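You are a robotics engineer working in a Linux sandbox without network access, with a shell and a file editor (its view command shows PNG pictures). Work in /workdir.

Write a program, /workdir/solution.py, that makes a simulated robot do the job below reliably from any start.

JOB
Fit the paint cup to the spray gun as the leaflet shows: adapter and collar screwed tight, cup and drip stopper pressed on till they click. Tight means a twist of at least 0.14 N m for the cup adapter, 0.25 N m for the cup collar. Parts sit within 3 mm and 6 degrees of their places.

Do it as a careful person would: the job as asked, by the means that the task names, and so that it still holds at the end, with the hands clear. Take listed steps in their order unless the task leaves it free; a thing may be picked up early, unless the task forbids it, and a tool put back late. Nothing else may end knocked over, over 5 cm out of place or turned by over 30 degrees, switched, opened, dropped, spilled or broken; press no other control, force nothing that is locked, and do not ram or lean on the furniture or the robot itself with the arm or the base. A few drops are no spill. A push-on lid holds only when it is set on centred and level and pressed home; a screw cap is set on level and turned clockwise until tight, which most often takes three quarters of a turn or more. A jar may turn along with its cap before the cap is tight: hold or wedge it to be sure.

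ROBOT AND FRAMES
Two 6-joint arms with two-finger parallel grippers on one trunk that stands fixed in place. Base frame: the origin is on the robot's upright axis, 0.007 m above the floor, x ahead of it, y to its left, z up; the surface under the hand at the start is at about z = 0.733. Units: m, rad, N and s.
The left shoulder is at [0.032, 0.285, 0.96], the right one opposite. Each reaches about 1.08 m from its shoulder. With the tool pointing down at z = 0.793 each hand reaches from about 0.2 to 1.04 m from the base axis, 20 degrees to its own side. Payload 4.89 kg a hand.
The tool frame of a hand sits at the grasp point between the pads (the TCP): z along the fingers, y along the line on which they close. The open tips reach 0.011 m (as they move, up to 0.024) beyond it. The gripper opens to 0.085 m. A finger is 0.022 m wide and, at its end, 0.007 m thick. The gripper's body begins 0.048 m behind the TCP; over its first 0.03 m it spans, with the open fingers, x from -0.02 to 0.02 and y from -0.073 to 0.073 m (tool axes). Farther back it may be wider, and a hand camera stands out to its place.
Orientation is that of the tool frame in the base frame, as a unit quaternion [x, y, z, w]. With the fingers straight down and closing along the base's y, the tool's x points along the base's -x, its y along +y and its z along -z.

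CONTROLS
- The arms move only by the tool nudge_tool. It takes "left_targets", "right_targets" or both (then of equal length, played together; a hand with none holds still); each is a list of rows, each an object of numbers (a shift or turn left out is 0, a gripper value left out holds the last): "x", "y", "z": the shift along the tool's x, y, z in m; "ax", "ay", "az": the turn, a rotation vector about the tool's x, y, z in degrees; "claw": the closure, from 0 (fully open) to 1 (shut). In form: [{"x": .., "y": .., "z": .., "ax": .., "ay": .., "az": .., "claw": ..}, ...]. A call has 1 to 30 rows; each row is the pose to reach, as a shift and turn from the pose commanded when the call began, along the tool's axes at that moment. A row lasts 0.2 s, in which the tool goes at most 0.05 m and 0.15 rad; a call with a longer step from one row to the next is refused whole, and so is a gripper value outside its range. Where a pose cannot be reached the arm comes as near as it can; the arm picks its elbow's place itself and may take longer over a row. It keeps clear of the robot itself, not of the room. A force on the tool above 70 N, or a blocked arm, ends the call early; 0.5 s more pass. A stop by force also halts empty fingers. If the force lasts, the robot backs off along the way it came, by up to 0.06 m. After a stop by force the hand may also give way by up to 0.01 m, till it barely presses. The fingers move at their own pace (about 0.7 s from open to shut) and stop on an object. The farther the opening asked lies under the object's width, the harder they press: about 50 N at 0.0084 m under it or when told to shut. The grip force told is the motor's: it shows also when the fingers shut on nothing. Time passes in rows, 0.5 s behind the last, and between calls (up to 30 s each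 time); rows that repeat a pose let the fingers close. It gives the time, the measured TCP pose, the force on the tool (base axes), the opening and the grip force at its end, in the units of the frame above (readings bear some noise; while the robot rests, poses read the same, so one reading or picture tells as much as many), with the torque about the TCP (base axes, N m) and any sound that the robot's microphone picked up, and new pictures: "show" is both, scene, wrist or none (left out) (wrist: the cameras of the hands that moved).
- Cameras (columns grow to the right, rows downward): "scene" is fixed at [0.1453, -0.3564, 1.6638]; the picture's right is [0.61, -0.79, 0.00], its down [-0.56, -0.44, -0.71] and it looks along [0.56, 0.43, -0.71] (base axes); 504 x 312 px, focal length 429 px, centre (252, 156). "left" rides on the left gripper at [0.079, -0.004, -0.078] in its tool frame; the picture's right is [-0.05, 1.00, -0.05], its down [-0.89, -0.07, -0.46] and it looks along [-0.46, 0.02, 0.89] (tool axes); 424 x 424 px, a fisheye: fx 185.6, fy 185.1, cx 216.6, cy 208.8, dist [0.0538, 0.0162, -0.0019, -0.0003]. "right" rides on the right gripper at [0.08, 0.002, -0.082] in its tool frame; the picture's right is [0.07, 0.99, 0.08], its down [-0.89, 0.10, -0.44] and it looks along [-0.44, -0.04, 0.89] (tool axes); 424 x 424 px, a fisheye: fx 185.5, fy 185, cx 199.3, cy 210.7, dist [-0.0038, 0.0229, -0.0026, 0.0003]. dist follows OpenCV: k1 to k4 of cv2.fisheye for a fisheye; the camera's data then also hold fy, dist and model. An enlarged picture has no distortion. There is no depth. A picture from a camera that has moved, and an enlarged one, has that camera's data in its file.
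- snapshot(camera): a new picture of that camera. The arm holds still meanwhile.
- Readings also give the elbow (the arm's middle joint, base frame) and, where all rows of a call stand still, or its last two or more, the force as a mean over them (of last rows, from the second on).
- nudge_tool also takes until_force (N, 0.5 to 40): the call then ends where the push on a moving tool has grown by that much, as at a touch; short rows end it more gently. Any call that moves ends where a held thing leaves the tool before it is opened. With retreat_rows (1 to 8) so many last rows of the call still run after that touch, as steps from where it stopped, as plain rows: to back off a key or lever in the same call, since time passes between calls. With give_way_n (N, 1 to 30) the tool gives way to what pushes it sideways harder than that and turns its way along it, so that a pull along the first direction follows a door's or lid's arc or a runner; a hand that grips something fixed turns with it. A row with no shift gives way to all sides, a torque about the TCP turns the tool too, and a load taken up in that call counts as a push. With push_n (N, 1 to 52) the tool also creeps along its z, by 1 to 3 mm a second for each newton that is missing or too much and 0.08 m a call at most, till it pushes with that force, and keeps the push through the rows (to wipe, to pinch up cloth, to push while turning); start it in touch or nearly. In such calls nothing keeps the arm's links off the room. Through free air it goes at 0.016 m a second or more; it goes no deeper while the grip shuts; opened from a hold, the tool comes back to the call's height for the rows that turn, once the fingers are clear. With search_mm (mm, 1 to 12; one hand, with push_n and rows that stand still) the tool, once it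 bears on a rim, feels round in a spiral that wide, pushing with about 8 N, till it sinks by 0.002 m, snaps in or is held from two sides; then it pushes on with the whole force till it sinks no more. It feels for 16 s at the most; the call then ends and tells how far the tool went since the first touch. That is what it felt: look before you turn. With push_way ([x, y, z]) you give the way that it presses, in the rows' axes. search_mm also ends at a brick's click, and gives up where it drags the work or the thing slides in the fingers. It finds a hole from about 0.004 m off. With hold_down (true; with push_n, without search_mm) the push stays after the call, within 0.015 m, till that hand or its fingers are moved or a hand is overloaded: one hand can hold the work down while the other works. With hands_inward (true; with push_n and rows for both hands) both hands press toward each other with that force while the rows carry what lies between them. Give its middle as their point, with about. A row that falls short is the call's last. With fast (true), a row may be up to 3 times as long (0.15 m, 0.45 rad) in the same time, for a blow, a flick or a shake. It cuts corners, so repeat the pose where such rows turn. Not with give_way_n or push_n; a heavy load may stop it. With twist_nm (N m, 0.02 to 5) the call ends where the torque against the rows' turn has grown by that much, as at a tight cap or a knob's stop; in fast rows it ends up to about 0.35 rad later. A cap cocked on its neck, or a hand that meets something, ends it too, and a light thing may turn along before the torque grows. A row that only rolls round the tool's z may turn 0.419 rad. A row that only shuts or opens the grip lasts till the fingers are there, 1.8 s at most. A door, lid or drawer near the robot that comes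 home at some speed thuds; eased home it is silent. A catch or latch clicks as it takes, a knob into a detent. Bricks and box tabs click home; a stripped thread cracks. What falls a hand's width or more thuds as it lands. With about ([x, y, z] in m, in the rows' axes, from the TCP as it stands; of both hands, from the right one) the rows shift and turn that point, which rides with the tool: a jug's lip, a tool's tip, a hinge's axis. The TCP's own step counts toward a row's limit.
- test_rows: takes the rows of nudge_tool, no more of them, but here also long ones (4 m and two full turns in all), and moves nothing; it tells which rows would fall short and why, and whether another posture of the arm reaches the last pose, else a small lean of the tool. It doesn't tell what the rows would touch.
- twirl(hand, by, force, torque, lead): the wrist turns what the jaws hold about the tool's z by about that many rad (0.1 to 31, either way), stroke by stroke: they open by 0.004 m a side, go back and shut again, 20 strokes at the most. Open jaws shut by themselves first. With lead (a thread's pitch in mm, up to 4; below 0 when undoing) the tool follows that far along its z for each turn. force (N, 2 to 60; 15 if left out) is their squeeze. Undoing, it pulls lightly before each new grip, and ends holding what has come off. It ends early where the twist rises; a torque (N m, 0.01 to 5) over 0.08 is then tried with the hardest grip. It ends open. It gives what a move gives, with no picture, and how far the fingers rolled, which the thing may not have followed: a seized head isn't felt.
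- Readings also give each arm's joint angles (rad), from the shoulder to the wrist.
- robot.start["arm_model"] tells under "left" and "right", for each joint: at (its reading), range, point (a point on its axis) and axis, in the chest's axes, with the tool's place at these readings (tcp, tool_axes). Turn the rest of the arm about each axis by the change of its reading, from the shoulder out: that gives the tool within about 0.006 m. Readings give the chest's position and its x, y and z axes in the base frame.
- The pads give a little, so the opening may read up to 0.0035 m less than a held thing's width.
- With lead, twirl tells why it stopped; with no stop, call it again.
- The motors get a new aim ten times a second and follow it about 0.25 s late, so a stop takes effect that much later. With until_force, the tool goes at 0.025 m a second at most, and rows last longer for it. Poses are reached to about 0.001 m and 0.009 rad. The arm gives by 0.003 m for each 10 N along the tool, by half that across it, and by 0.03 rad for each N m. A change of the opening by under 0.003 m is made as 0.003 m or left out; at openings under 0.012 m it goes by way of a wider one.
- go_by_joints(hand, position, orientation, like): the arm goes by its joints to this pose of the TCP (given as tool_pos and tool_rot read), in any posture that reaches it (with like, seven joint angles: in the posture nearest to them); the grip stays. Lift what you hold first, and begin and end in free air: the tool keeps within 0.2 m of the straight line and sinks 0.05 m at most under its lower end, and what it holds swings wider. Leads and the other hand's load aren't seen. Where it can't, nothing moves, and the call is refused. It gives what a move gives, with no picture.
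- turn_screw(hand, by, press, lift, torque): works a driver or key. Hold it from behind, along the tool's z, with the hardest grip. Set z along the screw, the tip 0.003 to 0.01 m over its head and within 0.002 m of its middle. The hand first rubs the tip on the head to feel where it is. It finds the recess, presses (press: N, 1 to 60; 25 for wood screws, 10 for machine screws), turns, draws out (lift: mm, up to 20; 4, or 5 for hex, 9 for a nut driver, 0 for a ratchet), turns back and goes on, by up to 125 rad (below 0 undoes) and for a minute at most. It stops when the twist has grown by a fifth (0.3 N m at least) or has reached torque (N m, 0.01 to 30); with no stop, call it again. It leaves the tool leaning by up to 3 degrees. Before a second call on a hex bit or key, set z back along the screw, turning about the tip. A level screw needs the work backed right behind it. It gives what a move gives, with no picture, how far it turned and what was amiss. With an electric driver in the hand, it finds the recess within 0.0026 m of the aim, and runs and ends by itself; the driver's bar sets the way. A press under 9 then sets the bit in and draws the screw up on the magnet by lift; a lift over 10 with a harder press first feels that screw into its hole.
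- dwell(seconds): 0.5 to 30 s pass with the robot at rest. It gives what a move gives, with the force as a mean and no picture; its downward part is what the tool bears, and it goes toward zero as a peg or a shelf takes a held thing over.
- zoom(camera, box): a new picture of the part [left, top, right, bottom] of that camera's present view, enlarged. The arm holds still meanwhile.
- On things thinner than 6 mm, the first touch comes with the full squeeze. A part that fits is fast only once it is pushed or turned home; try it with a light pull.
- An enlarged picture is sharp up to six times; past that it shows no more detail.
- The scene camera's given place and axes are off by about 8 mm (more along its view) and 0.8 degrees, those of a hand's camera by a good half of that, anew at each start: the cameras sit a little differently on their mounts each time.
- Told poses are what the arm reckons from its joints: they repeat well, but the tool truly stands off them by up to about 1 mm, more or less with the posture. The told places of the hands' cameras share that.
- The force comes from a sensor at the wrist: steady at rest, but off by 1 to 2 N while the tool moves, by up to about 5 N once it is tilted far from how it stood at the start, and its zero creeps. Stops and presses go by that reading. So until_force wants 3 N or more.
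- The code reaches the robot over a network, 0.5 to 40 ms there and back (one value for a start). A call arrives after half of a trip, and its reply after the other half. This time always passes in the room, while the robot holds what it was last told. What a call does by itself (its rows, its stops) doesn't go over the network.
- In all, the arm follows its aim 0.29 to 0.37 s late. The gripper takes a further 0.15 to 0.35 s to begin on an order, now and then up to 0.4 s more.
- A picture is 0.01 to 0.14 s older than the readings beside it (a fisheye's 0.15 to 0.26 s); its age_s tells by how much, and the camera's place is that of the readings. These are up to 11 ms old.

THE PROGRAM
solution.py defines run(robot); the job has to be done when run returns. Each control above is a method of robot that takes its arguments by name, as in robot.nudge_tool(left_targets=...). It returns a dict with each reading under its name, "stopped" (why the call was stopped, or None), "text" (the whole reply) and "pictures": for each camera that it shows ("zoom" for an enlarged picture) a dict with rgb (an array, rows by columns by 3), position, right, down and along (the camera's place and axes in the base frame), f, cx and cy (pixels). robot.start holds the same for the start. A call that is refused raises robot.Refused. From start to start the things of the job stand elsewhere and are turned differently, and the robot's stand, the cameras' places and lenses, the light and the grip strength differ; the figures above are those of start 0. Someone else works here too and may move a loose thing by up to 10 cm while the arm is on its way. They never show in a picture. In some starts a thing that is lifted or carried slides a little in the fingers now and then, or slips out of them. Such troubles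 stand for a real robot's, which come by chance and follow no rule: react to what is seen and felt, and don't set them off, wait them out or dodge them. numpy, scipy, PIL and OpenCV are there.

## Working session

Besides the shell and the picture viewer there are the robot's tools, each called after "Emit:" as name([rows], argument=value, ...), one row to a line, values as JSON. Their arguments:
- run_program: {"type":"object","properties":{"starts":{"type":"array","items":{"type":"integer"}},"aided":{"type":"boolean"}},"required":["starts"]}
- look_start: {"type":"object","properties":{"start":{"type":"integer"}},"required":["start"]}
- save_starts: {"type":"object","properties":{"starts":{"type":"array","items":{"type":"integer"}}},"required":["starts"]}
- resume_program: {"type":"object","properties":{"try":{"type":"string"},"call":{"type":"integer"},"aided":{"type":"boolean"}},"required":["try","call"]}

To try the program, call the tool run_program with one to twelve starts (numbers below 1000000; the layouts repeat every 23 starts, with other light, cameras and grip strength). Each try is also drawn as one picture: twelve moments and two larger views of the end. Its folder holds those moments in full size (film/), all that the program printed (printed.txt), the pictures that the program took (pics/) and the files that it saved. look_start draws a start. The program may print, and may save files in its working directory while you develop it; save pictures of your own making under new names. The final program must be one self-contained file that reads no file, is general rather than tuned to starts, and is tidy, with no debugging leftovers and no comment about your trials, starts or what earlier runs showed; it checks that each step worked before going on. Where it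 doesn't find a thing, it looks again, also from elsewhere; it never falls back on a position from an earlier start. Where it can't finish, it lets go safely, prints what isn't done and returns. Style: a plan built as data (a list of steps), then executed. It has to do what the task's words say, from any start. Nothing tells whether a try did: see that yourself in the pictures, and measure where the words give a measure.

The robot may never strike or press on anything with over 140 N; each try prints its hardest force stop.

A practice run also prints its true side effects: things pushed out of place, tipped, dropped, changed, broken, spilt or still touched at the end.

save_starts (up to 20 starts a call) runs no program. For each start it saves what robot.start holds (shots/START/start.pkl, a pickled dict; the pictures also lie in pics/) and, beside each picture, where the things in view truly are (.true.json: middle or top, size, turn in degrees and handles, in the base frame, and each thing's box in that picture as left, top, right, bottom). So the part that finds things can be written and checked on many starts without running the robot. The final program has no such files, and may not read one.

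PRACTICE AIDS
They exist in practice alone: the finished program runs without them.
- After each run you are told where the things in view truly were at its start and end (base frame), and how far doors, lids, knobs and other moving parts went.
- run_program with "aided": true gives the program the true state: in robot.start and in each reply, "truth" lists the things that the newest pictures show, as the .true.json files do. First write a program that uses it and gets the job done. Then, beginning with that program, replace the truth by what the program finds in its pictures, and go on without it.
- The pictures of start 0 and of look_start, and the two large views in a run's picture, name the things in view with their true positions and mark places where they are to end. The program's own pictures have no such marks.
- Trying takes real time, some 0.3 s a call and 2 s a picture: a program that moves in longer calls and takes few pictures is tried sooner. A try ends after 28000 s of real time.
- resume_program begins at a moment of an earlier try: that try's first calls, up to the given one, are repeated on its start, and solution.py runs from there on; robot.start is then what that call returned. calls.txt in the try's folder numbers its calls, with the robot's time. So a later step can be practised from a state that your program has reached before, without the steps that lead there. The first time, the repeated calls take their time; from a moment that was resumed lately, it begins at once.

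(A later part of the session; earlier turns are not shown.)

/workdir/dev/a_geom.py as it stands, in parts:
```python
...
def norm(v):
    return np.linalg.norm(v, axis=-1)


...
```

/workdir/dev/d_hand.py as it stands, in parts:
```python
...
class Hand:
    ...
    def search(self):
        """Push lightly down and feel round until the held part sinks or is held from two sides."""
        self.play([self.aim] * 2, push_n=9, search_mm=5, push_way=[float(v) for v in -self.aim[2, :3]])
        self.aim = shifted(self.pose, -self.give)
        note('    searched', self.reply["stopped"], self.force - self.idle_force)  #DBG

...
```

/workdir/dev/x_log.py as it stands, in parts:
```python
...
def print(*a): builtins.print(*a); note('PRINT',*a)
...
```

Emit:
run_program(starts=[2,7,9,10,11,12,13,15,16,17,18,19], aided=true)

```text
start 2: the program ran to its end; ended at 1151 s after 611 calls; force stops 0; side effects: cup body on the floor; picture: runs/030_start2/film.png
truly, at the start (base frame, m): cup sieve middle [0.691, 0.325, 0.743], turned -100.0 degrees; cup lid middle [0.715, 0.047, 0.746], turned -56.0 degrees; cup adapter middle [0.915, 0.261, 0.745], turned -22.0 degrees; paint cup middle [0.712, 0.159, 0.755], turned -178.0 degrees; cup collar middle [0.832, 0.062, 0.744], turned -64.0 degrees; drip stopper middle [0.757, -0.009, 0.739], turned -89.0 degrees
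truly, at the end (base frame, m): 
Setback: the left hand did not get there: stopped in row 6 (left hand): the held thing left the tool
Setback: the cup adapter does not go into its seat
Setback: dropped for the test
Setback: the paint cup is not to be found
Setback: the left camera cannot be brought to bear
Setback: the paint cup is not to be found
Setback: the paint cup is not to be found
Setback: the paint cup is not to be found
Setback: the paint cup is not to be found
Not done: set the cup on the adapter; press the cup on till it clicks; put the sieve into the cup; put the lid on; set the collar on the cup; screw the collar tight; set the drip stopper into the lid; press the drip stopper in till it clicks

start 7: the program ran to its end; ended at 1114 s after 601 calls; force stops 0; side effects: none; picture: runs/030_start7/film.png
truly, at the start (base frame, m): inlet strainer middle [0.779, 0.055, 0.762], turned -147.0 degrees; cup sieve middle [0.739, -0.036, 0.757], turned -33.0 degrees; cup lid middle [0.901, -0.253, 0.761], turned 176.0 degrees; cup adapter middle [0.649, -0.077, 0.759], turned -45.0 degrees; paint cup middle [0.77, 0.245, 0.771], turned 86.0 degrees; cup collar middle [0.73, -0.138, 0.758], turned 22.0 degrees; drip stopper middle [0.986, -0.027, 0.753], turned -170.0 degrees
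truly, at the end (base frame, m): cup sieve middle [0.854, -0.042, 0.971], turned 90.0 degrees; cup lid middle [0.906, -0.148, 0.762], turned -133.0 degrees; cup adapter middle [0.854, -0.042, 0.889], turned -18.0 degrees; paint cup middle [0.854, -0.042, 0.933], turned 44.0 degrees; cup collar middle [0.73, -0.138, 0.758], turned 22.0 degrees; drip stopper middle [1.037, -0.094, 0.753], turned 23.0 degrees
Setback: the right hand did not get there: stopped in row 8 (right hand): the held thing left the tool
Setback: dropped for the test
Setback: the right hand did not get there: out of reach
Setback: the right hand did not get there: out of reach
Setback: the cup adapter is no longer where it was
Setback: dropped for the test
Setback: dropped for the test
Setback: the right hand did not get there: stopped in row 6 (right hand): the held thing left the tool
Setback: the right hand did not get there: stopped in row 7 (right hand): the held thing left the tool
Setback: the cup lid is no longer where it was
Setback: there is no way to take the cup lid
Setback: there is no way to take the cup lid
Setback: there is no way to take the cup lid
Setback: there is no way to take the cup lid
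Not done: put the lid on; set the collar on the cup; screw the collar tight; set the drip stopper into the lid; press the drip stopper in till it clicks

start 9: the program ran to its end; ended at 812 s after 455 calls; force stops 0; side effects: none; picture: runs/030_start9/film.png
truly, at the start (base frame, m): inlet strainer middle [0.925, 0.204, 0.749], turned -34.0 degrees; cup sieve middle [0.733, -0.052, 0.745], turned -87.0 degrees; cup lid middle [0.643, 0.168, 0.748], turned -24.0 degrees; cup adapter middle [0.713, 0.158, 0.747], turned -82.0 degrees; paint cup middle [0.697, 0.056, 0.757], turned 107.0 degrees; cup collar middle [0.845, -0.266, 0.746], turned -179.0 degrees; drip stopper middle [0.784, 0.132, 0.741], turned 18.0 degrees
truly, at the end (base frame, m): cup sieve middle [0.837, 0.031, 0.933], turned -72.0 degrees; cup lid middle [0.837, 0.031, 0.951], turned -25.0 degrees; cup adapter middle [0.837, 0.031, 0.86], turned 126.0 degrees; paint cup middle [0.837, 0.031, 0.899], turned -105.0 degrees; cup collar middle [0.837, 0.031, 0.937], turned -17.0 degrees; drip stopper middle [0.837, 0.031, 0.968], turned 164.0 degrees
Setback: dropped for the test
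Setback: dropped for the test
Done: the cup is fitted.

start 10: the program ran to its end; ended at 259 s after 143 calls; force stops 0; side effects: none; picture: runs/030_start10/film.png
truly, at the start (base frame, m): cup sieve middle [0.687, -0.456, 0.75], turned 47.0 degrees; cup lid middle [0.773, -0.351, 0.754], turned 7.0 degrees; cup adapter middle [0.967, -0.216, 0.752], turned 151.0 degrees; paint cup middle [0.817, -0.148, 0.764], turned -109.0 degrees; cup collar middle [0.79, -0.456, 0.751], turned 58.0 degrees; drip stopper middle [0.826, 0.0, 0.746], turned 3.0 degrees
truly, at the end (base frame, m): cup sieve middle [0.687, -0.456, 0.75], turned 47.0 degrees; cup lid middle [0.773, -0.351, 0.754], turned 7.0 degrees; cup adapter middle [0.93, -0.22, 0.75], turned 60.0 degrees; paint cup middle [0.817, -0.148, 0.764], turned -109.0 degrees; cup collar middle [0.79, -0.456, 0.751], turned 58.0 degrees
Setback: the cup adapter is no longer where it was
Setback: the right hand did not get there: stopped in row 6 (right hand): the held thing left the tool
Setback: there is no way to take the cup adapter
Setback: there is no way to take the cup adapter
Setback: there is no way to take the cup adapter
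Setback: there is no way to take the cup adapter
Setback: there is no way to take the cup adapter
Not done: set the adapter on the inlet; screw the adapter tight; set the cup on the adapter; press the cup on till it clicks; put the sieve into the cup; put the lid on; set the collar on the cup; screw the collar tight; set the drip stopper into the lid; press the drip stopper in till it clicks

start 11: the program ran to its end; ended at 820 s after 470 calls; force stops 0; side effects: none; picture: runs/030_start11/film.png
truly, at the start (base frame, m): inlet strainer middle [0.8, 0.046, 0.751], turned -56.0 degrees; cup sieve middle [0.627, -0.208, 0.747], turned 74.0 degrees; cup lid middle [0.766, -0.402, 0.75], turned 114.0 degrees; cup adapter middle [0.736, 0.026, 0.749], turned -175.0 degrees; paint cup middle [0.743, 0.34, 0.76], turned -158.0 degrees; cup collar middle [0.883, -0.3, 0.748], turned -167.0 degrees; cup holder middle [0.78, 0.217, 0.743], turned -122.0 degrees
truly, at the end (base frame, m): cup sieve middle [0.835, -0.042, 0.949], turned 132.0 degrees; cup lid middle [0.831, -0.171, 0.751], turned -57.0 degrees; cup adapter middle [0.835, -0.043, 0.871], turned -88.0 degrees; paint cup middle [0.835, -0.043, 0.913], turned 26.0 degrees; cup collar middle [0.883, -0.3, 0.748], turned -167.0 degrees; drip stopper middle [0.795, -0.2, 0.742], turned 32.0 degrees
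Setback: the paint cup is not to be found
Setback: dropped for the test
Setback: dropped for the test
Setback: dropped for the test
Setback: there is no way to take the cup lid
Setback: there is no way to take the cup lid
Setback: there is no way to take the cup lid
Setback: there is no way to take the cup lid
Setback: there is no way to take the cup lid
Setback: there is no way to take the cup lid
Not done: put the lid on; set the collar on the cup; screw the collar tight; set the drip stopper into the lid; press the drip stopper in till it clicks

start 12: the program ran to its end; ended at 888 s after 499 calls; force stops 0; side effects: cup adapter on the floor; picture: runs/030_start12/film.png
truly, at the start (base frame, m): inlet strainer middle [0.93, 0.149, 0.757], turned -152.0 degrees; cup sieve middle [0.791, -0.181, 0.753], turned 61.0 degrees; cup lid middle [0.702, -0.102, 0.757], turned 24.0 degrees; cup adapter middle [0.805, -0.289, 0.755], turned -11.0 degrees; paint cup middle [0.742, 0.145, 0.767], turned -8.0 degrees; cup collar middle [0.692, -0.378, 0.754], turned 130.0 degrees; drip stopper middle [0.922, 0.26, 0.749], turned -98.0 degrees
truly, at the end (base frame, m): inlet strainer middle [0.88, -0.057, 0.884], turned -150.0 degrees; cup sieve middle [0.791, -0.181, 0.753], turned 61.0 degrees; cup lid middle [0.701, -0.101, 0.757], turned 23.0 degrees; cup adapter middle [0.171, -0.231, 0.013], turned -45.0 degrees; paint cup middle [0.742, 0.145, 0.767], turned -8.0 degrees; cup collar middle [0.692, -0.378, 0.754], turned 130.0 degrees; drip stopper middle [0.922, 0.26, 0.749], turned -98.0 degrees
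Setback: dropped for the test
Setback: the cup adapter is not to be found
Setback: the cup adapter is not to be found
Setback: the cup adapter is not to be found
Setback: the cup adapter is not to be found
Setback: the cup adapter is not to be found
Setback: the cup adapter is not to be found
Not done: set the adapter on the inlet; screw the adapter tight; set the cup on the adapter; press the cup on till it clicks; put the sieve into the cup; put the lid on; set the collar on the cup; screw the collar tight; set the drip stopper into the lid; press the drip stopper in till it clicks

start 13: the program ran to its end; ended at 1055 s after 569 calls; force stops 0; side effects: none; picture: runs/030_start13/film.png
truly, at the start (base frame, m): inlet strainer middle [0.643, -0.007, 0.748], turned -19.0 degrees; cup sieve middle [0.771, -0.292, 0.744], turned -95.0 degrees; cup lid middle [0.814, -0.428, 0.748], turned 174.0 degrees; cup adapter middle [0.632, -0.179, 0.746], turned -40.0 degrees; paint cup middle [0.906, -0.004, 0.756], turned 24.0 degrees; cup collar middle [0.663, -0.364, 0.745], turned -145.0 degrees; drip stopper middle [0.773, -0.068, 0.74], turned 139.0 degrees; cup holder middle [0.813, 0.098, 0.741], turned -89.0 degrees
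truly, at the end (base frame, m): cup sieve middle [0.838, -0.134, 0.929], turned -139.0 degrees; cup lid middle [0.837, -0.134, 0.947], turned -141.0 degrees; cup adapter middle [0.837, -0.135, 0.858], turned 86.0 degrees; paint cup middle [0.837, -0.135, 0.896], turned 142.0 degrees; cup collar middle [0.837, -0.135, 0.933], turned 172.0 degrees; drip stopper middle [0.837, -0.134, 0.963], turned -162.0 degrees
Setback: the paint cup does not go into its seat
Setback: the paint cup is no longer where it was
Setback: dropped for the test
Setback: dropped for the test
Setback: dropped for the test
Done: the cup is fitted.

start 15: the program ran to its end; ended at 192 s after 117 calls; force stops 0; side effects: none; picture: runs/030_start15/film.png
truly, at the start (base frame, m): inlet strainer middle [0.884, 0.178, 0.75], turned -110.0 degrees; cup sieve middle [0.645, 0.127, 0.746], turned 35.0 degrees; cup lid middle [0.73, -0.078, 0.75], turned 54.0 degrees; cup adapter middle [0.795, -0.1, 0.748], turned 91.0 degrees; paint cup middle [0.706, 0.005, 0.759], turned 154.0 degrees; cup collar middle [0.747, -0.186, 0.747], turned -103.0 degrees; cup holder middle [0.811, 0.374, 0.743], turned -82.0 degrees
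truly, at the end (base frame, m): inlet strainer middle [0.781, 0.186, 0.741], turned -133.0 degrees; cup sieve middle [0.645, 0.127, 0.746], turned 35.0 degrees; cup lid middle [0.73, -0.078, 0.75], turned 54.0 degrees; cup adapter middle [0.795, -0.1, 0.748], turned 91.0 degrees; paint cup middle [0.706, 0.005, 0.759], turned 154.0 degrees; cup collar middle [0.747, -0.186, 0.747], turned -103.0 degrees; drip stopper middle [0.795, 0.197, 0.742], turned -3.0 degrees
Setback: dropped for the test
Setback: there is no way to take the inlet strainer
Setback: there is no way to take the inlet strainer
Setback: there is no way to take the inlet strainer
Setback: there is no way to take the inlet strainer
Setback: there is no way to take the inlet strainer
Setback: there is no way to take the inlet strainer
Not done: put the strainer into the inlet; set the adapter on the inlet; screw the adapter tight; set the cup on the adapter; press the cup on till it clicks; put the sieve into the cup; put the lid on; set the collar on the cup; screw the collar tight; set the drip stopper into the lid; press the drip stopper in till it clicks

start 16: the program ran to its end; ended at 694 s after 417 calls; force stops 0; side effects: none; picture: runs/030_start16/film.png
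truly, at the start (base frame, m): inlet strainer middle [0.645, 0.204, 0.763], turned 148.0 degrees; cup sieve middle [0.757, 0.075, 0.759], turned 174.0 degrees; cup lid middle [0.847, -0.053, 0.762], turned 62.0 degrees; cup adapter middle [0.728, 0.287, 0.761], turned -83.0 degrees; paint cup middle [0.647, 0.401, 0.772], turned 15.0 degrees; cup collar middle [0.711, -0.179, 0.76], turned 41.0 degrees; drip stopper middle [0.691, 0.176, 0.755], turned 2.0 degrees; cup holder middle [0.816, 0.339, 0.755], turned -63.0 degrees
truly, at the end (base frame, m): inlet strainer middle [0.858, 0.089, 0.885], turned 0.0 degrees; cup sieve middle [0.857, 0.09, 0.958], turned 175.0 degrees; cup lid middle [0.632, -0.003, 0.762], turned 151.0 degrees; cup adapter middle [0.857, 0.09, 0.882], turned -120.0 degrees; paint cup middle [0.857, 0.09, 0.923], turned 31.0 degrees; cup collar middle [0.711, -0.179, 0.76], turned 41.0 degrees; drip stopper middle [0.691, 0.176, 0.755], turned 2.0 degrees
Setback: dropped for the test
Setback: dropped for the test
Setback: dropped for the test
Setback: dropped for the test
Setback: there is no way to take the cup lid
Setback: there is no way to take the cup lid
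Setback: there is no way to take the cup lid
Setback: there is no way to take the cup lid
Setback: there is no way to take the cup lid
Setback: there is no way to take the cup lid
Not done: put the lid on; set the collar on the cup; screw the collar tight; set the drip stopper into the lid; press the drip stopper in till it clicks

start 17: the program ran to its end; ended at 608 s after 316 calls; force stops 0; side effects: none; picture: runs/030_start17/film.png
truly, at the start (base frame, m): inlet strainer middle [0.685, 0.047, 0.755], turned 7.0 degrees; cup sieve middle [0.976, 0.071, 0.751], turned 11.0 degrees; cup lid middle [0.834, 0.186, 0.755], turned 132.0 degrees; cup adapter middle [0.74, 0.384, 0.753], turned -100.0 degrees; paint cup middle [0.748, -0.163, 0.764], turned -72.0 degrees; cup collar middle [0.913, -0.338, 0.752], turned -41.0 degrees; cup holder middle [0.693, 0.287, 0.748], turned -64.0 degrees
truly, at the end (base frame, m): cup sieve middle [0.976, 0.071, 0.751], turned 11.0 degrees; cup lid middle [0.834, 0.186, 0.755], turned 132.0 degrees; cup adapter middle [0.877, 0.079, 0.874], turned 90.0 degrees; paint cup middle [0.877, 0.079, 0.915], turned 5.0 degrees; cup collar middle [0.913, -0.338, 0.752], turned -41.0 degrees
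Setback: dropped for the test
Setback: the left hand did not get there: out of reach
Setback: the paint cup is no longer where it was
Setback: there is no way to take the cup sieve
Setback: there is no way to take the cup sieve
Setback: there is no way to take the cup sieve
Setback: there is no way to take the cup sieve
Setback: there is no way to take the cup sieve
Setback: there is no way to take the cup sieve
Setback: there is no way to take the cup sieve
Not done: put the sieve into the cup; put the lid on; set the collar on the cup; screw the collar tight; set the drip stopper into the lid; press the drip stopper in till it clicks

start 18: the program ran to its end; ended at 583 s after 325 calls; force stops 0; side effects: cup strainer on the floor; picture: runs/030_start18/film.png
truly, at the start (base frame, m): inlet strainer middle [0.865, -0.037, 0.763], turned 29.0 degrees; cup sieve middle [0.737, 0.199, 0.758], turned 61.0 degrees; cup lid middle [0.819, 0.505, 0.762], turned -162.0 degrees; cup adapter middle [0.656, 0.187, 0.761], turned 4.0 degrees; paint cup middle [0.556, 0.42, 0.772], turned 138.0 degrees; cup collar middle [0.712, 0.033, 0.759], turned 96.0 degrees; drip stopper middle [0.624, 0.516, 0.754], turned 176.0 degrees; cup holder middle [0.707, 0.468, 0.755], turned -96.0 degrees
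truly, at the end (base frame, m): inlet strainer middle [0.316, 0.134, 0.012], turned -58.0 degrees; cup sieve middle [0.737, 0.199, 0.758], turned 61.0 degrees; cup lid middle [0.819, 0.505, 0.762], turned -162.0 degrees; cup adapter middle [0.656, 0.187, 0.761], turned 4.0 degrees; paint cup middle [0.556, 0.42, 0.772], turned 138.0 degrees; cup collar middle [0.712, 0.033, 0.759], turned 96.0 degrees; drip stopper middle [0.624, 0.516, 0.754], turned 176.0 degrees
Setback: dropped for the test
Setback: the inlet strainer is not to be found
Setback: the inlet strainer is not to be found
Setback: the inlet strainer is not to be found
Setback: the inlet strainer is not to be found
Setback: the inlet strainer is not to be found
Setback: the inlet strainer is not to be found
Not done: put the strainer into the inlet; set the adapter on the inlet; screw the adapter tight; set the cup on the adapter; press the cup on till it clicks; put the sieve into the cup; put the lid on; set the collar on the cup; screw the collar tight; set the drip stopper into the lid; press the drip stopper in till it clicks

start 19: the program ran to its end; ended at 192 s after 119 calls; force stops 0; side effects: none; picture: runs/030_start19/film.png
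truly, at the start (base frame, m): 
truly, at the end (base frame, m): inlet strainer middle [1.002, 0.278, 0.742], turned -168.0 degrees; cup sieve middle [0.637, 0.049, 0.748], turned -126.0 degrees; cup lid middle [0.881, 0.223, 0.752], turned 58.0 degrees; cup adapter middle [0.734, -0.077, 0.75], turned 168.0 degrees; paint cup middle [0.689, -0.168, 0.762], turned -163.0 degrees; cup collar middle [0.775, 0.092, 0.749], turned -58.0 degrees
Setback: dropped for the test
Setback: there is no way to take the inlet strainer
Setback: there is no way to take the inlet strainer
Setback: there is no way to take the inlet strainer
Setback: there is no way to take the inlet strainer
Setback: there is no way to take the inlet strainer
Setback: there is no way to take the inlet strainer
Not done: put the strainer into the inlet; set the adapter on the inlet; screw the adapter tight; set the cup on the adapter; press the cup on till it clicks; put the sieve into the cup; put the lid on; set the collar on the cup; screw the collar tight; set the drip stopper into the lid; press the drip stopper in till it clicks
```

```bash
cd /workdir && cat > tmp/drops.py <<'E'
import re,sys,glob,numpy as np,pickle
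np.set_printoptions(precision=0,suppress=True)
def vec(s): return np.array([float(x) for x in s.split()])
for d in sorted(glob.glob(f'runs/{sys.argv[1]}_start*')):
    cur=None; z=740
    for l in open(d+'/log.txt'):
        t=float(l.split()[0])
        if ' there ' in l: tp=t
        if m:=re.search(r'located <(\w+) \[(.*?)\] ax \[(.*?)\](.*)',l):
            if cur: print(cur[0],'-> rolled',round(np.linalg.norm((vec(m[2])-cur[1])[:2])),vec(m[2])[:2],re.search(r'(tilt.*|$)',m[4])[1],'t',round(t-cur[2])); cur=None
            last=(m[1],vec(m[2]))
        if m:=re.search(r'DROP .* (\d+) (\d+) <(\w+) \[(.*?)\]',l): cur=(f'{d[14:]} test {m[3]} {m[1]}/{m[2]} h{vec(m[4])[2]-z:.0f}',vec(m[4]),t)
        if 'PRINT' in l and 'held thing' in l: cur=(f'{d[14:]} NATURAL {last[0]} {t-tp:.1f}s after close',last[1],t)
    if cur: print(cur[0],'lost')
E
python tmp/drops.py 030; python tmp/drops.py 027
```

```text
10 NATURAL adapter 4.9s after close -> rolled 20 [ 917. -213.]  t 17
11 test cup 0/20 h101 -> rolled 155 [649. 315.] tilt 91/91) t 56
11 test sieve 7/18 h279 -> rolled 93 [ 747. -136.] tilt 0/0) t 17
11 test lid 7/16 h319 -> rolled 129 [ 821. -179.] tilt 137/131) t 24
12 test adapter 14/16 h182 lost
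13 test lid 0/14 h180 -> rolled 155 [ 838. -427.] tilt 0/0) t 17
13 test collar 1/14 h196 -> rolled 188 [ 633. -308.] tilt 180/180) t 17
13 test stopper 5/21 h101 -> rolled 111 [ 719. -139.] tilt 90/90) t 27
15 test strainer 24/27 h161 -> rolled 93 [791. 176.] tilt 90/90) t 23
16 test strainer 1/13 h146 -> rolled 163 [630. 213.] tilt 90/90) t 18
16 test adapter 12/14 h184 -> rolled 1 [857.  89.] tilt 0/1) t 12
16 test cup 0/33 h144 -> rolled 165 [652. 496.] tilt 90/90) t 21
16 test lid 8/15 h273 -> rolled 243 [631.  -4.] tilt 0/0) t 72
17 test strainer 7/14 h171 -> rolled 38 [842.  64.] tilt 101/90) t 23
18 test strainer 15/20 h187 lost
19 test strainer 10/11 h173 -> rolled 230 [998. 293.]  t 24
2 NATURAL adapter 3.2s after close -> rolled 5 [910. 258.] tilt 90/90) t 17
2 test cup 19/30 h220 lost
7 NATURAL strainer 5.4s after close -> rolled 65 [799.  -6.] tilt 90/90) t 26
7 test adapter 5/13 h218 -> rolled 253 [ 616. -154.] tilt 90/89) t 118
7 test cup 13/23 h246 -> rolled 402 [990. 357.] tilt 90/90) t 113
7 test sieve 4/13 h316 -> rolled 59 [786.  -1.] tilt 0/0) t 20
7 NATURAL lid 3.0s after close -> rolled 5 [ 897. -256.] tilt 0/0) t 15
7 NATURAL lid 5.5s after close -> rolled 96 [ 907. -160.] tilt 137/131) t 22
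9 test cup 22/25 h174 -> rolled 221 [620.  74.] tilt 90/90) t 23
9 test collar 13/14 h241 -> rolled 1 [836.  32.] tilt 0/1) t 23
10 NATURAL strainer 7.7s after close -> rolled 63 [ 840. -274.]  t 52
10 NATURAL adapter 4.8s after close lost
14 NATURAL lid 11.0s after close lost
8 NATURAL cup 3.6s after close -> rolled 168 [656. 360.] tilt 90/90) t 70
```

```bash
cd /workdir && wc -l dev/*.py && cat build.sh && cat dev/a_geom.py dev/d_hand.py
```

```text
   162 dev/a_geom.py
   282 dev/b_view.py
    64 dev/base.py
   222 dev/c_parts.py
   179 dev/d_hand.py
    75 dev/e_room.py
   158 dev/f_find.py
   181 dev/g_cell.py
   155 dev/h_plan.py
   332 dev/i_job.py
    57 dev/off.py
    60 dev/x_collect.py
    49 dev/x_exp.py
    59 dev/x_log.py
  2035 total
#!/bin/sh
# build.sh dev | final
cd /workdir
if [ "$1" = final ]; then cat dev/[a-m]_*.py | grep -v '#DBG' > solution.py; else cat dev/[a-m]_*.py dev/x_log.py $2 > solution.py; fi
python -m py_compile solution.py && wc -l solution.py
import functools
import itertools
import math
from dataclasses import dataclass, replace

import cv2
import numpy as np
from scipy.optimize import least_squares
from scipy.spatial import cKDTree
from scipy.spatial.distance import cdist
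from scipy.spatial.transform import Rotation

MM = 0.001
DEG = math.pi / 180
UP = np.array([0.0, 0.0, 1.0])


class Setback(Exception):
    """A step did not work this time; it may be tried again."""


# ---------------------------------------------------------------- geometry

def norm(v):
    return np.linalg.norm(v, axis=-1)


def unit(v):
    v = np.asarray(v, float)
    return v / (norm(v)[..., None] + 1e-12)


def level(heading):
    return np.array([math.cos(heading), math.sin(heading), 0.0])


def angle(a, b):
    return math.acos(np.clip(unit(a) @ unit(b), -1, 1))


def rotation(vector):
    return Rotation.from_rotvec(vector).as_matrix()


def frame(axes=np.eye(3), origin=(0, 0, 0)):
    pose = np.eye(4)
    pose[:3, :3], pose[:3, 3] = axes, origin
    return pose


def inverse(pose):
    return frame(pose[:3, :3].T, -pose[:3, :3].T @ pose[:3, 3])


def apply(pose, points):
    return np.asarray(points) @ pose[:3, :3].T + pose[:3, 3]


def shifted(pose, shift):
    return frame(pose[:3, :3], pose[:3, 3] + shift)


def turned(pose, vector, about):
    turn = rotation(vector)
    return frame(turn, about - turn @ about) @ pose


def turn_between(a, b):
    return Rotation.from_matrix(a[:3, :3].T @ b[:3, :3]).as_rotvec()


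def axis_frame(origin, axis):
    """A frame with z along the axis and y level."""
    z = unit(axis)
    y = unit(np.cross(UP, z)) if abs(z[2]) < 0.98 else unit(np.cross(z, [1.0, 0, 0]))
    return frame(np.column_stack([np.cross(y, z), y, z]), origin)


def attitude(heading, lean):
    """Tool axes with the camera toward `heading` and the fingers leaning that way from straight down."""
    out = level(heading)
    x, z = math.cos(lean) * out + math.sin(lean) * UP, math.sin(lean) * out - math.cos(lean) * UP
    return np.column_stack([x, np.cross(z, x), z])


def straight(a, b, step, turn_step=0.12):
    """Evenly spaced poses after a, up to b."""
    turn, shift = turn_between(a, b), b[:3, 3] - a[:3, 3]
    count = max(1, math.ceil(norm(shift) / step), math.ceil(norm(turn) / turn_step))
    return [frame(a[:3, :3] @ rotation(turn * t), a[:3, 3] + shift * t) for t in np.arange(1, count + 1) / count]


def meeting_point(origins, ways):
    """The point nearest to all rays."""
    across = np.eye(3) - ways[:, :, None] * ways[:, None, :]
    return np.linalg.lstsq(across.sum(0), np.einsum("nij,nj->i", across, origins), rcond=None)[0]


class Arm:
    """Closed-form kinematics of one arm, with the elbow up and the wrist as at the start."""

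    def __init__(self, start, name):
        model = start["arm_model"][name]
        point, axis = np.array(model["point"]), np.array(model["axis"])
        self.side = 1 if name == "left" else -1
        self.base = point[0] + start["chest position"]
        self.upper = norm(np.cross(point[3] - point[1], axis[1]))
        self.fore = norm(np.cross(point[4] - point[3], axis[1]))
        self.offset = (point[5] - point[0]) @ axis[1]
        self.link = abs((point[6] - point[5]) @ axis[5])
        self.tool = abs((model["tcp"] - point[5]) @ axis[6])
        self.low, self.high = np.array(model["range"])[[0, 1, 3, 4, 5, 6]].T + [[0.04], [-0.04]]
        self.low[2], self.low[4], self.high[4] = 0.2, 0.4, math.pi - 0.4  # clear of singular postures

    def bearing(self, point):
        return math.atan2(point[1] - self.base[1], point[0] - self.base[0])

    def chain(self, q):
        """The tool's pose, and the corners of the arm from the elbow to the wrist."""
        out = level(-self.side * q[0])
        across = np.array([-out[1], out[0], 0])
        elbow = self.base + self.upper * (math.sin(q[1]) * out + math.cos(q[1]) * UP)
        first = elbow + self.fore * (math.sin(q[1] + q[2]) * out + math.cos(q[1] + q[2]) * UP)
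        second = first + self.offset * across
        pitch = q[1] + q[2] - q[3]
        link = math.cos(pitch) * out - math.sin(pitch) * UP
        under = -math.sin(pitch) * out - math.cos(pitch) * UP
        wrist = second + self.link * link
        z = math.sin(q[4]) * under - self.side * math.cos(q[4]) * across
        aside = math.sin(q[4]) * across + self.side * math.cos(q[4]) * under
        cos, sin = math.cos(q[5]), -self.side * math.sin(q[5])
        axes = np.column_stack([sin * aside - cos * link, cos * aside + sin * link, z])
        return frame(axes, wrist + self.tool * z), np.array([elbow, first, second, wrist])

    def joints(self, pose):
        """The joint angles for a tool pose, or None if it is out of reach."""
        x, z = pose[:3, 0], pose[:3, 2]
        wrist = pose[:3, 3] - self.tool * z - self.base
        radius = math.hypot(wrist[0], wrist[1])
        if radius < 0.25:
            return None
        heading = math.atan2(wrist[1], wrist[0]) - math.asin(self.offset / radius)
        out = level(heading)
        across = np.array([-out[1], out[0], 0])
        bend = math.acos(max(-1, min(1, -self.side * (z @ across))))
        pitch = math.atan2(-z @ out, -z[2])
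        link = math.cos(pitch) * out - math.sin(pitch) * UP
        under = -math.sin(pitch) * out - math.cos(pitch) * UP
        first = wrist - self.link * link
        far, high = first @ out, first[2]
        cos = (far ** 2 + high ** 2 - self.upper ** 2 - self.fore ** 2) / (2 * self.upper * self.fore)
        if abs(cos) > 1:
            return None
        elbow = math.acos(cos)
        lift = math.atan2(far, high) - math.atan2(self.fore * math.sin(elbow), self.upper + self.fore * cos)
        aside = math.sin(bend) * across + self.side * math.cos(bend) * under
        roll = -self.side * math.atan2(x @ aside, -x @ link)
        q = np.array([-self.side * heading, lift, elbow, lift + elbow - pitch, bend, roll])
        return q if self.slack(q) >= 0 else None

    def slack(self, q):
        return min((q - self.low).min(), (self.high - q).min())


# ---------------------------------------------------------------- the hands

SIGHT = unit([-0.25, 0, 1])  # in the tool frame
OPEN = 0.0853
COMPLIANCE = np.array([0.15, 0.15, 0.45]) * MM  # of an arm, for each newton along the base's axes
OPENINGS = ((0.0, 0.0127, 0.0343, 0.0591, OPEN), (1.0, 0.85, 0.6, 0.3, 0.0))  # gaps, and the closures that give them


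@functools.lru_cache
def hand_balls(gap):
    """Balls (x, y, z, radius) that cover the gripper and its camera, in the tool frame."""
    tip, face = tip_reach(gap) / MM, gap / 2 / MM
    finger = [(x, face + 4, tip - back, 4) for x in (-7, 0, 7) for back in (4, 11)]
    finger += [(x, face + 7, tip - back, 7) for x in (-4, 4) for back in (18, 27, 36)]
    finger += [(0, face + 12, tip - 45, 13), (0, face + 24, tip - 50, 12), (0, face / 2 + 44, tip / 2 - 67, 12)]
    finger += [(x, y, z, 10) for x in (-10, 10) for y, z in ((face * 0.7 + 9, tip * 0.7 - 54), (face * 0.4 + 11, -57))]
    finger += [(0, 63, -84, 13), (0, 22, -76, 23), (-42, 20, -99, 24)]
    middle = [(0, 0, -68, 21), (81, 0, -98, 25), (55, 0, -113, 14)] + [(0, 0, z, 41) for z in (-115, -143, -172, -200)]
    return np.r_[finger, np.array(finger) * [1, -1, 1, 1], middle] * MM


def apart(a, b):
    """The least distance between two sets of balls."""
    return (cdist(a[:, :3], b[:, :3]) - a[:, 3:] - b[:, 3]).min()


class Hand:
    """One arm with its gripper and camera."""

    def __init__(self, robot, name):
        self.robot, self.name, self.reply = robot, name, robot.start
        self.arm = Arm(robot.start, name)
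        self.camera = Camera(robot.start["pictures"][name], self.pose)
        self.parking = frame(attitude(math.pi, 0), self.arm.base + [0.36, 0.13 * self.arm.side, 0.16])
        self.aim = self.pose  # the pose last commanded, from which the rows of a call count
        self.idle_force = self.force  # what the sensor read when the tool last stood in free air
        self.clicked = False
        self.load = None  # the body that it holds, in the tool frame
        self.inlet = None  # the top of the gun's inlet, as this arm reckons it

    def reading(self, name):
        return np.array(self.reply[f"{self.name}_{name}"])

    @property
    def pose(self):
        return frame(Rotation.from_quat(self.reading("tool_rot")).as_matrix(), self.reading("tool_pos"))

    @property
    def joints(self):
        return np.delete(self.reading("joint angles"), 2)

    @property
    def gap(self):
        return float(self.reading("finger_gap"))

    @property
    def force(self):
        return self.reading("mean force" if f"{self.name}_mean force" in self.reply else "ft_force")

    @property
    def held(self):
        return self.load.moved(self.pose)

    @property
    def give(self):
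        """How far the force on the tool has pushed it off its aim."""
        return (self.force - self.idle_force) * COMPLIANCE

    def play(self, poses, gap=None, **options):
        """One call through the poses. Tells whether one of the stops asked for ended it."""
        back, rows = inverse(self.aim), []
        for pose in poses:
            step = back @ pose
            values = (*step[:3, 3], *np.degrees(turn_between(np.eye(4), step)))
            rows.append({key: round(float(v), 6) for key, v in zip(("x", "y", "z", "ax", "ay", "az"), values)})
            if gap is not None:
                rows[-1]["claw"] = float(np.interp(gap, *OPENINGS))
        self.reply = self.robot.nudge_tool(**{f"{self.name}_targets": rows}, **options)
        note_reply(self)  #DBG
        self.clicked |= any("heard" in line and ("snap" in line or "click" in line)
                            for line in self.reply["text"].splitlines())
        stopped = self.reply["stopped"] or ""
        if "out of reach" in self.reply["text"]:
            stopped = "out of reach"
        if not stopped:
            self.aim = poses[-1]
        elif "on the row's line" in stopped:
            way = unit((poses[-1] - self.aim)[:3, 3])
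            self.aim = shifted(self.aim, way * (way @ (self.pose - self.aim)[:3, 3]))
        else:
            self.aim = self.pose
        expected = "asked" in stopped or "search_mm" in options or ("held thing" in stopped and not self.load)
        if stopped and not expected:
            raise Setback(f"the {self.name} hand did not get there: {stopped.split(';')[0]}")
        return bool(stopped)

    def follow(self, poses, gap=None):
        """Move through free air. There the tool comes to rest at its aim, to within the arm's smallest step."""
        poses = straight(self.aim, poses[0], 0.048, 0.14) + poses[1:] + poses[-1:]
        for first in range(0, len(poses), 30):
            if self.play(poses[first:first + 30], gap):  # the fingers have left something that they touched
                nearest = np.argmin([np.linalg.norm(pose - self.pose) for pose in poses])
                return self.follow(poses[nearest:], gap)
        if norm((self.pose - self.aim)[:3, 3]) > MM:
            self.play([self.aim] * 2)
        self.idle_force = self.force
        miss, twist = (self.pose - self.aim)[:3, 3], turn_between(self.aim, self.pose)
        self.aim = shifted(self.aim @ frame(rotation(twist - twist.clip(-0.005, 0.005))),
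                           miss - miss.clip(-0.4 * MM, 0.4 * MM))
        if norm(miss) > 1.2 * MM: note('    trimmed', miss / MM, twist)  #DBG

    def move(self, pose, step=0.02, gap=None):
        self.follow(straight(self.aim, pose, step), gap)

    def feel(self, pose, force=4.0, step=0.005):
        """Move toward a pose until the tool touches something. Tells whether it did."""
        step = max(step, norm((pose - self.aim)[:3, 3]) / 29)
        return self.play(straight(self.aim, pose, step), until_force=force)

    def search(self):
        """Push lightly down and feel round until the held part sinks or is held from two sides."""
        self.play([self.aim] * 2, push_n=9, search_mm=5, push_way=[float(v) for v in -self.aim[2, :3]])
        self.aim = shifted(self.pose, -self.give)
        note('    searched', self.reply["stopped"], self.force - self.idle_force)  #DBG

    def set_gap(self, gap):
        self.play([self.aim] * 2, gap)

    def bear_down(self, push):
        """Lower the aim until something clicks, or the tool pushes straight down with that force."""
        height = self.pose[2, 3]
        for _ in range(16):
            miss = self.give - push * UP * COMPLIANCE
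            if self.clicked or miss[2] > -0.7 * MM or self.pose[2, 3] < height - 5 * MM:
                break
            self.play([shifted(self.aim, miss.clip(-3 * MM, 3 * MM))] * 2)
            note('    bear', self.force - self.idle_force, (self.pose[2, 3] - height) / MM, (self.aim - self.pose)[:3, 3] / MM)  #DBG

    def ease_off(self):
        """Give way until the tool barely presses."""
        for _ in range(4):
            if norm(self.force - self.idle_force) > 3.5:
                self.play([shifted(self.aim, 0.8 * self.give)] * 2)

    def twist(self, centre, count=4):
        """The torque on the tool about an upright axis, which counts positive against a clockwise turn."""
        torques = []
        for _ in range(count):
            self.reply = self.robot.dwell(seconds=0.5)
            torques.append((self.reading("torque") + np.cross(self.pose[:3, 3] - centre, self.reading("ft_force")))[2])
        note('    twist', np.mean(torques), np.std(torques), self.force)  #DBG
        return np.mean(torques)

    def look(self, point, radius):
        box = self.camera.box(apply(inverse(self.pose), point), radius)
        picture = self.robot.zoom(camera=self.name, box=box)["pictures"]["zoom"]
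        return View(picture, self.camera, self.gap, norm(point - picture["position"]))

    def aimed(self, point, axes, distance):
        """The pose with these axes that has the point before the camera, clear of the fingers."""
        return frame(axes, point - axes @ (self.camera.mount[:3, 3] + distance * SIGHT))

    def sweep(self, a, b):
        """The tool's poses, a row apart, as the joints turn evenly from a to b."""
        coarse = [self.arm.chain(q)[0] for q in np.linspace(a, b, 9)]
        pace = max(max(norm(p[:3, 3] - q[:3, 3]) / 0.04, norm(turn_between(p, q)) / 0.125)
                   for p, q in zip(coarse, coarse[1:]))
        return [self.arm.chain(q)[0] for q in np.linspace(a, b, math.ceil(8 * pace) + 1)[1:]]

    def balls(self, q, gap):
        """Balls (x, y, z, radius) that cover the hand and the arm; the forearm's come last."""
        tool, (elbow, first, second, wrist) = self.arm.chain(q)
        own = hand_balls(round(gap, 3))
        centres = [wrist, second, (wrist + second) / 2, (first + second) / 2, elbow + second - first,
                   *np.linspace(elbow, first, 7)]
        radii = [0.068, 0.068, 0.045, 0.045, 0.08, 0.075, 0.06, 0.05, 0.05, 0.05, 0.05, 0.06]
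        return np.c_[np.r_[apply(tool, own[:, :3]), centres], np.r_[own[:, 3], radii]]
```

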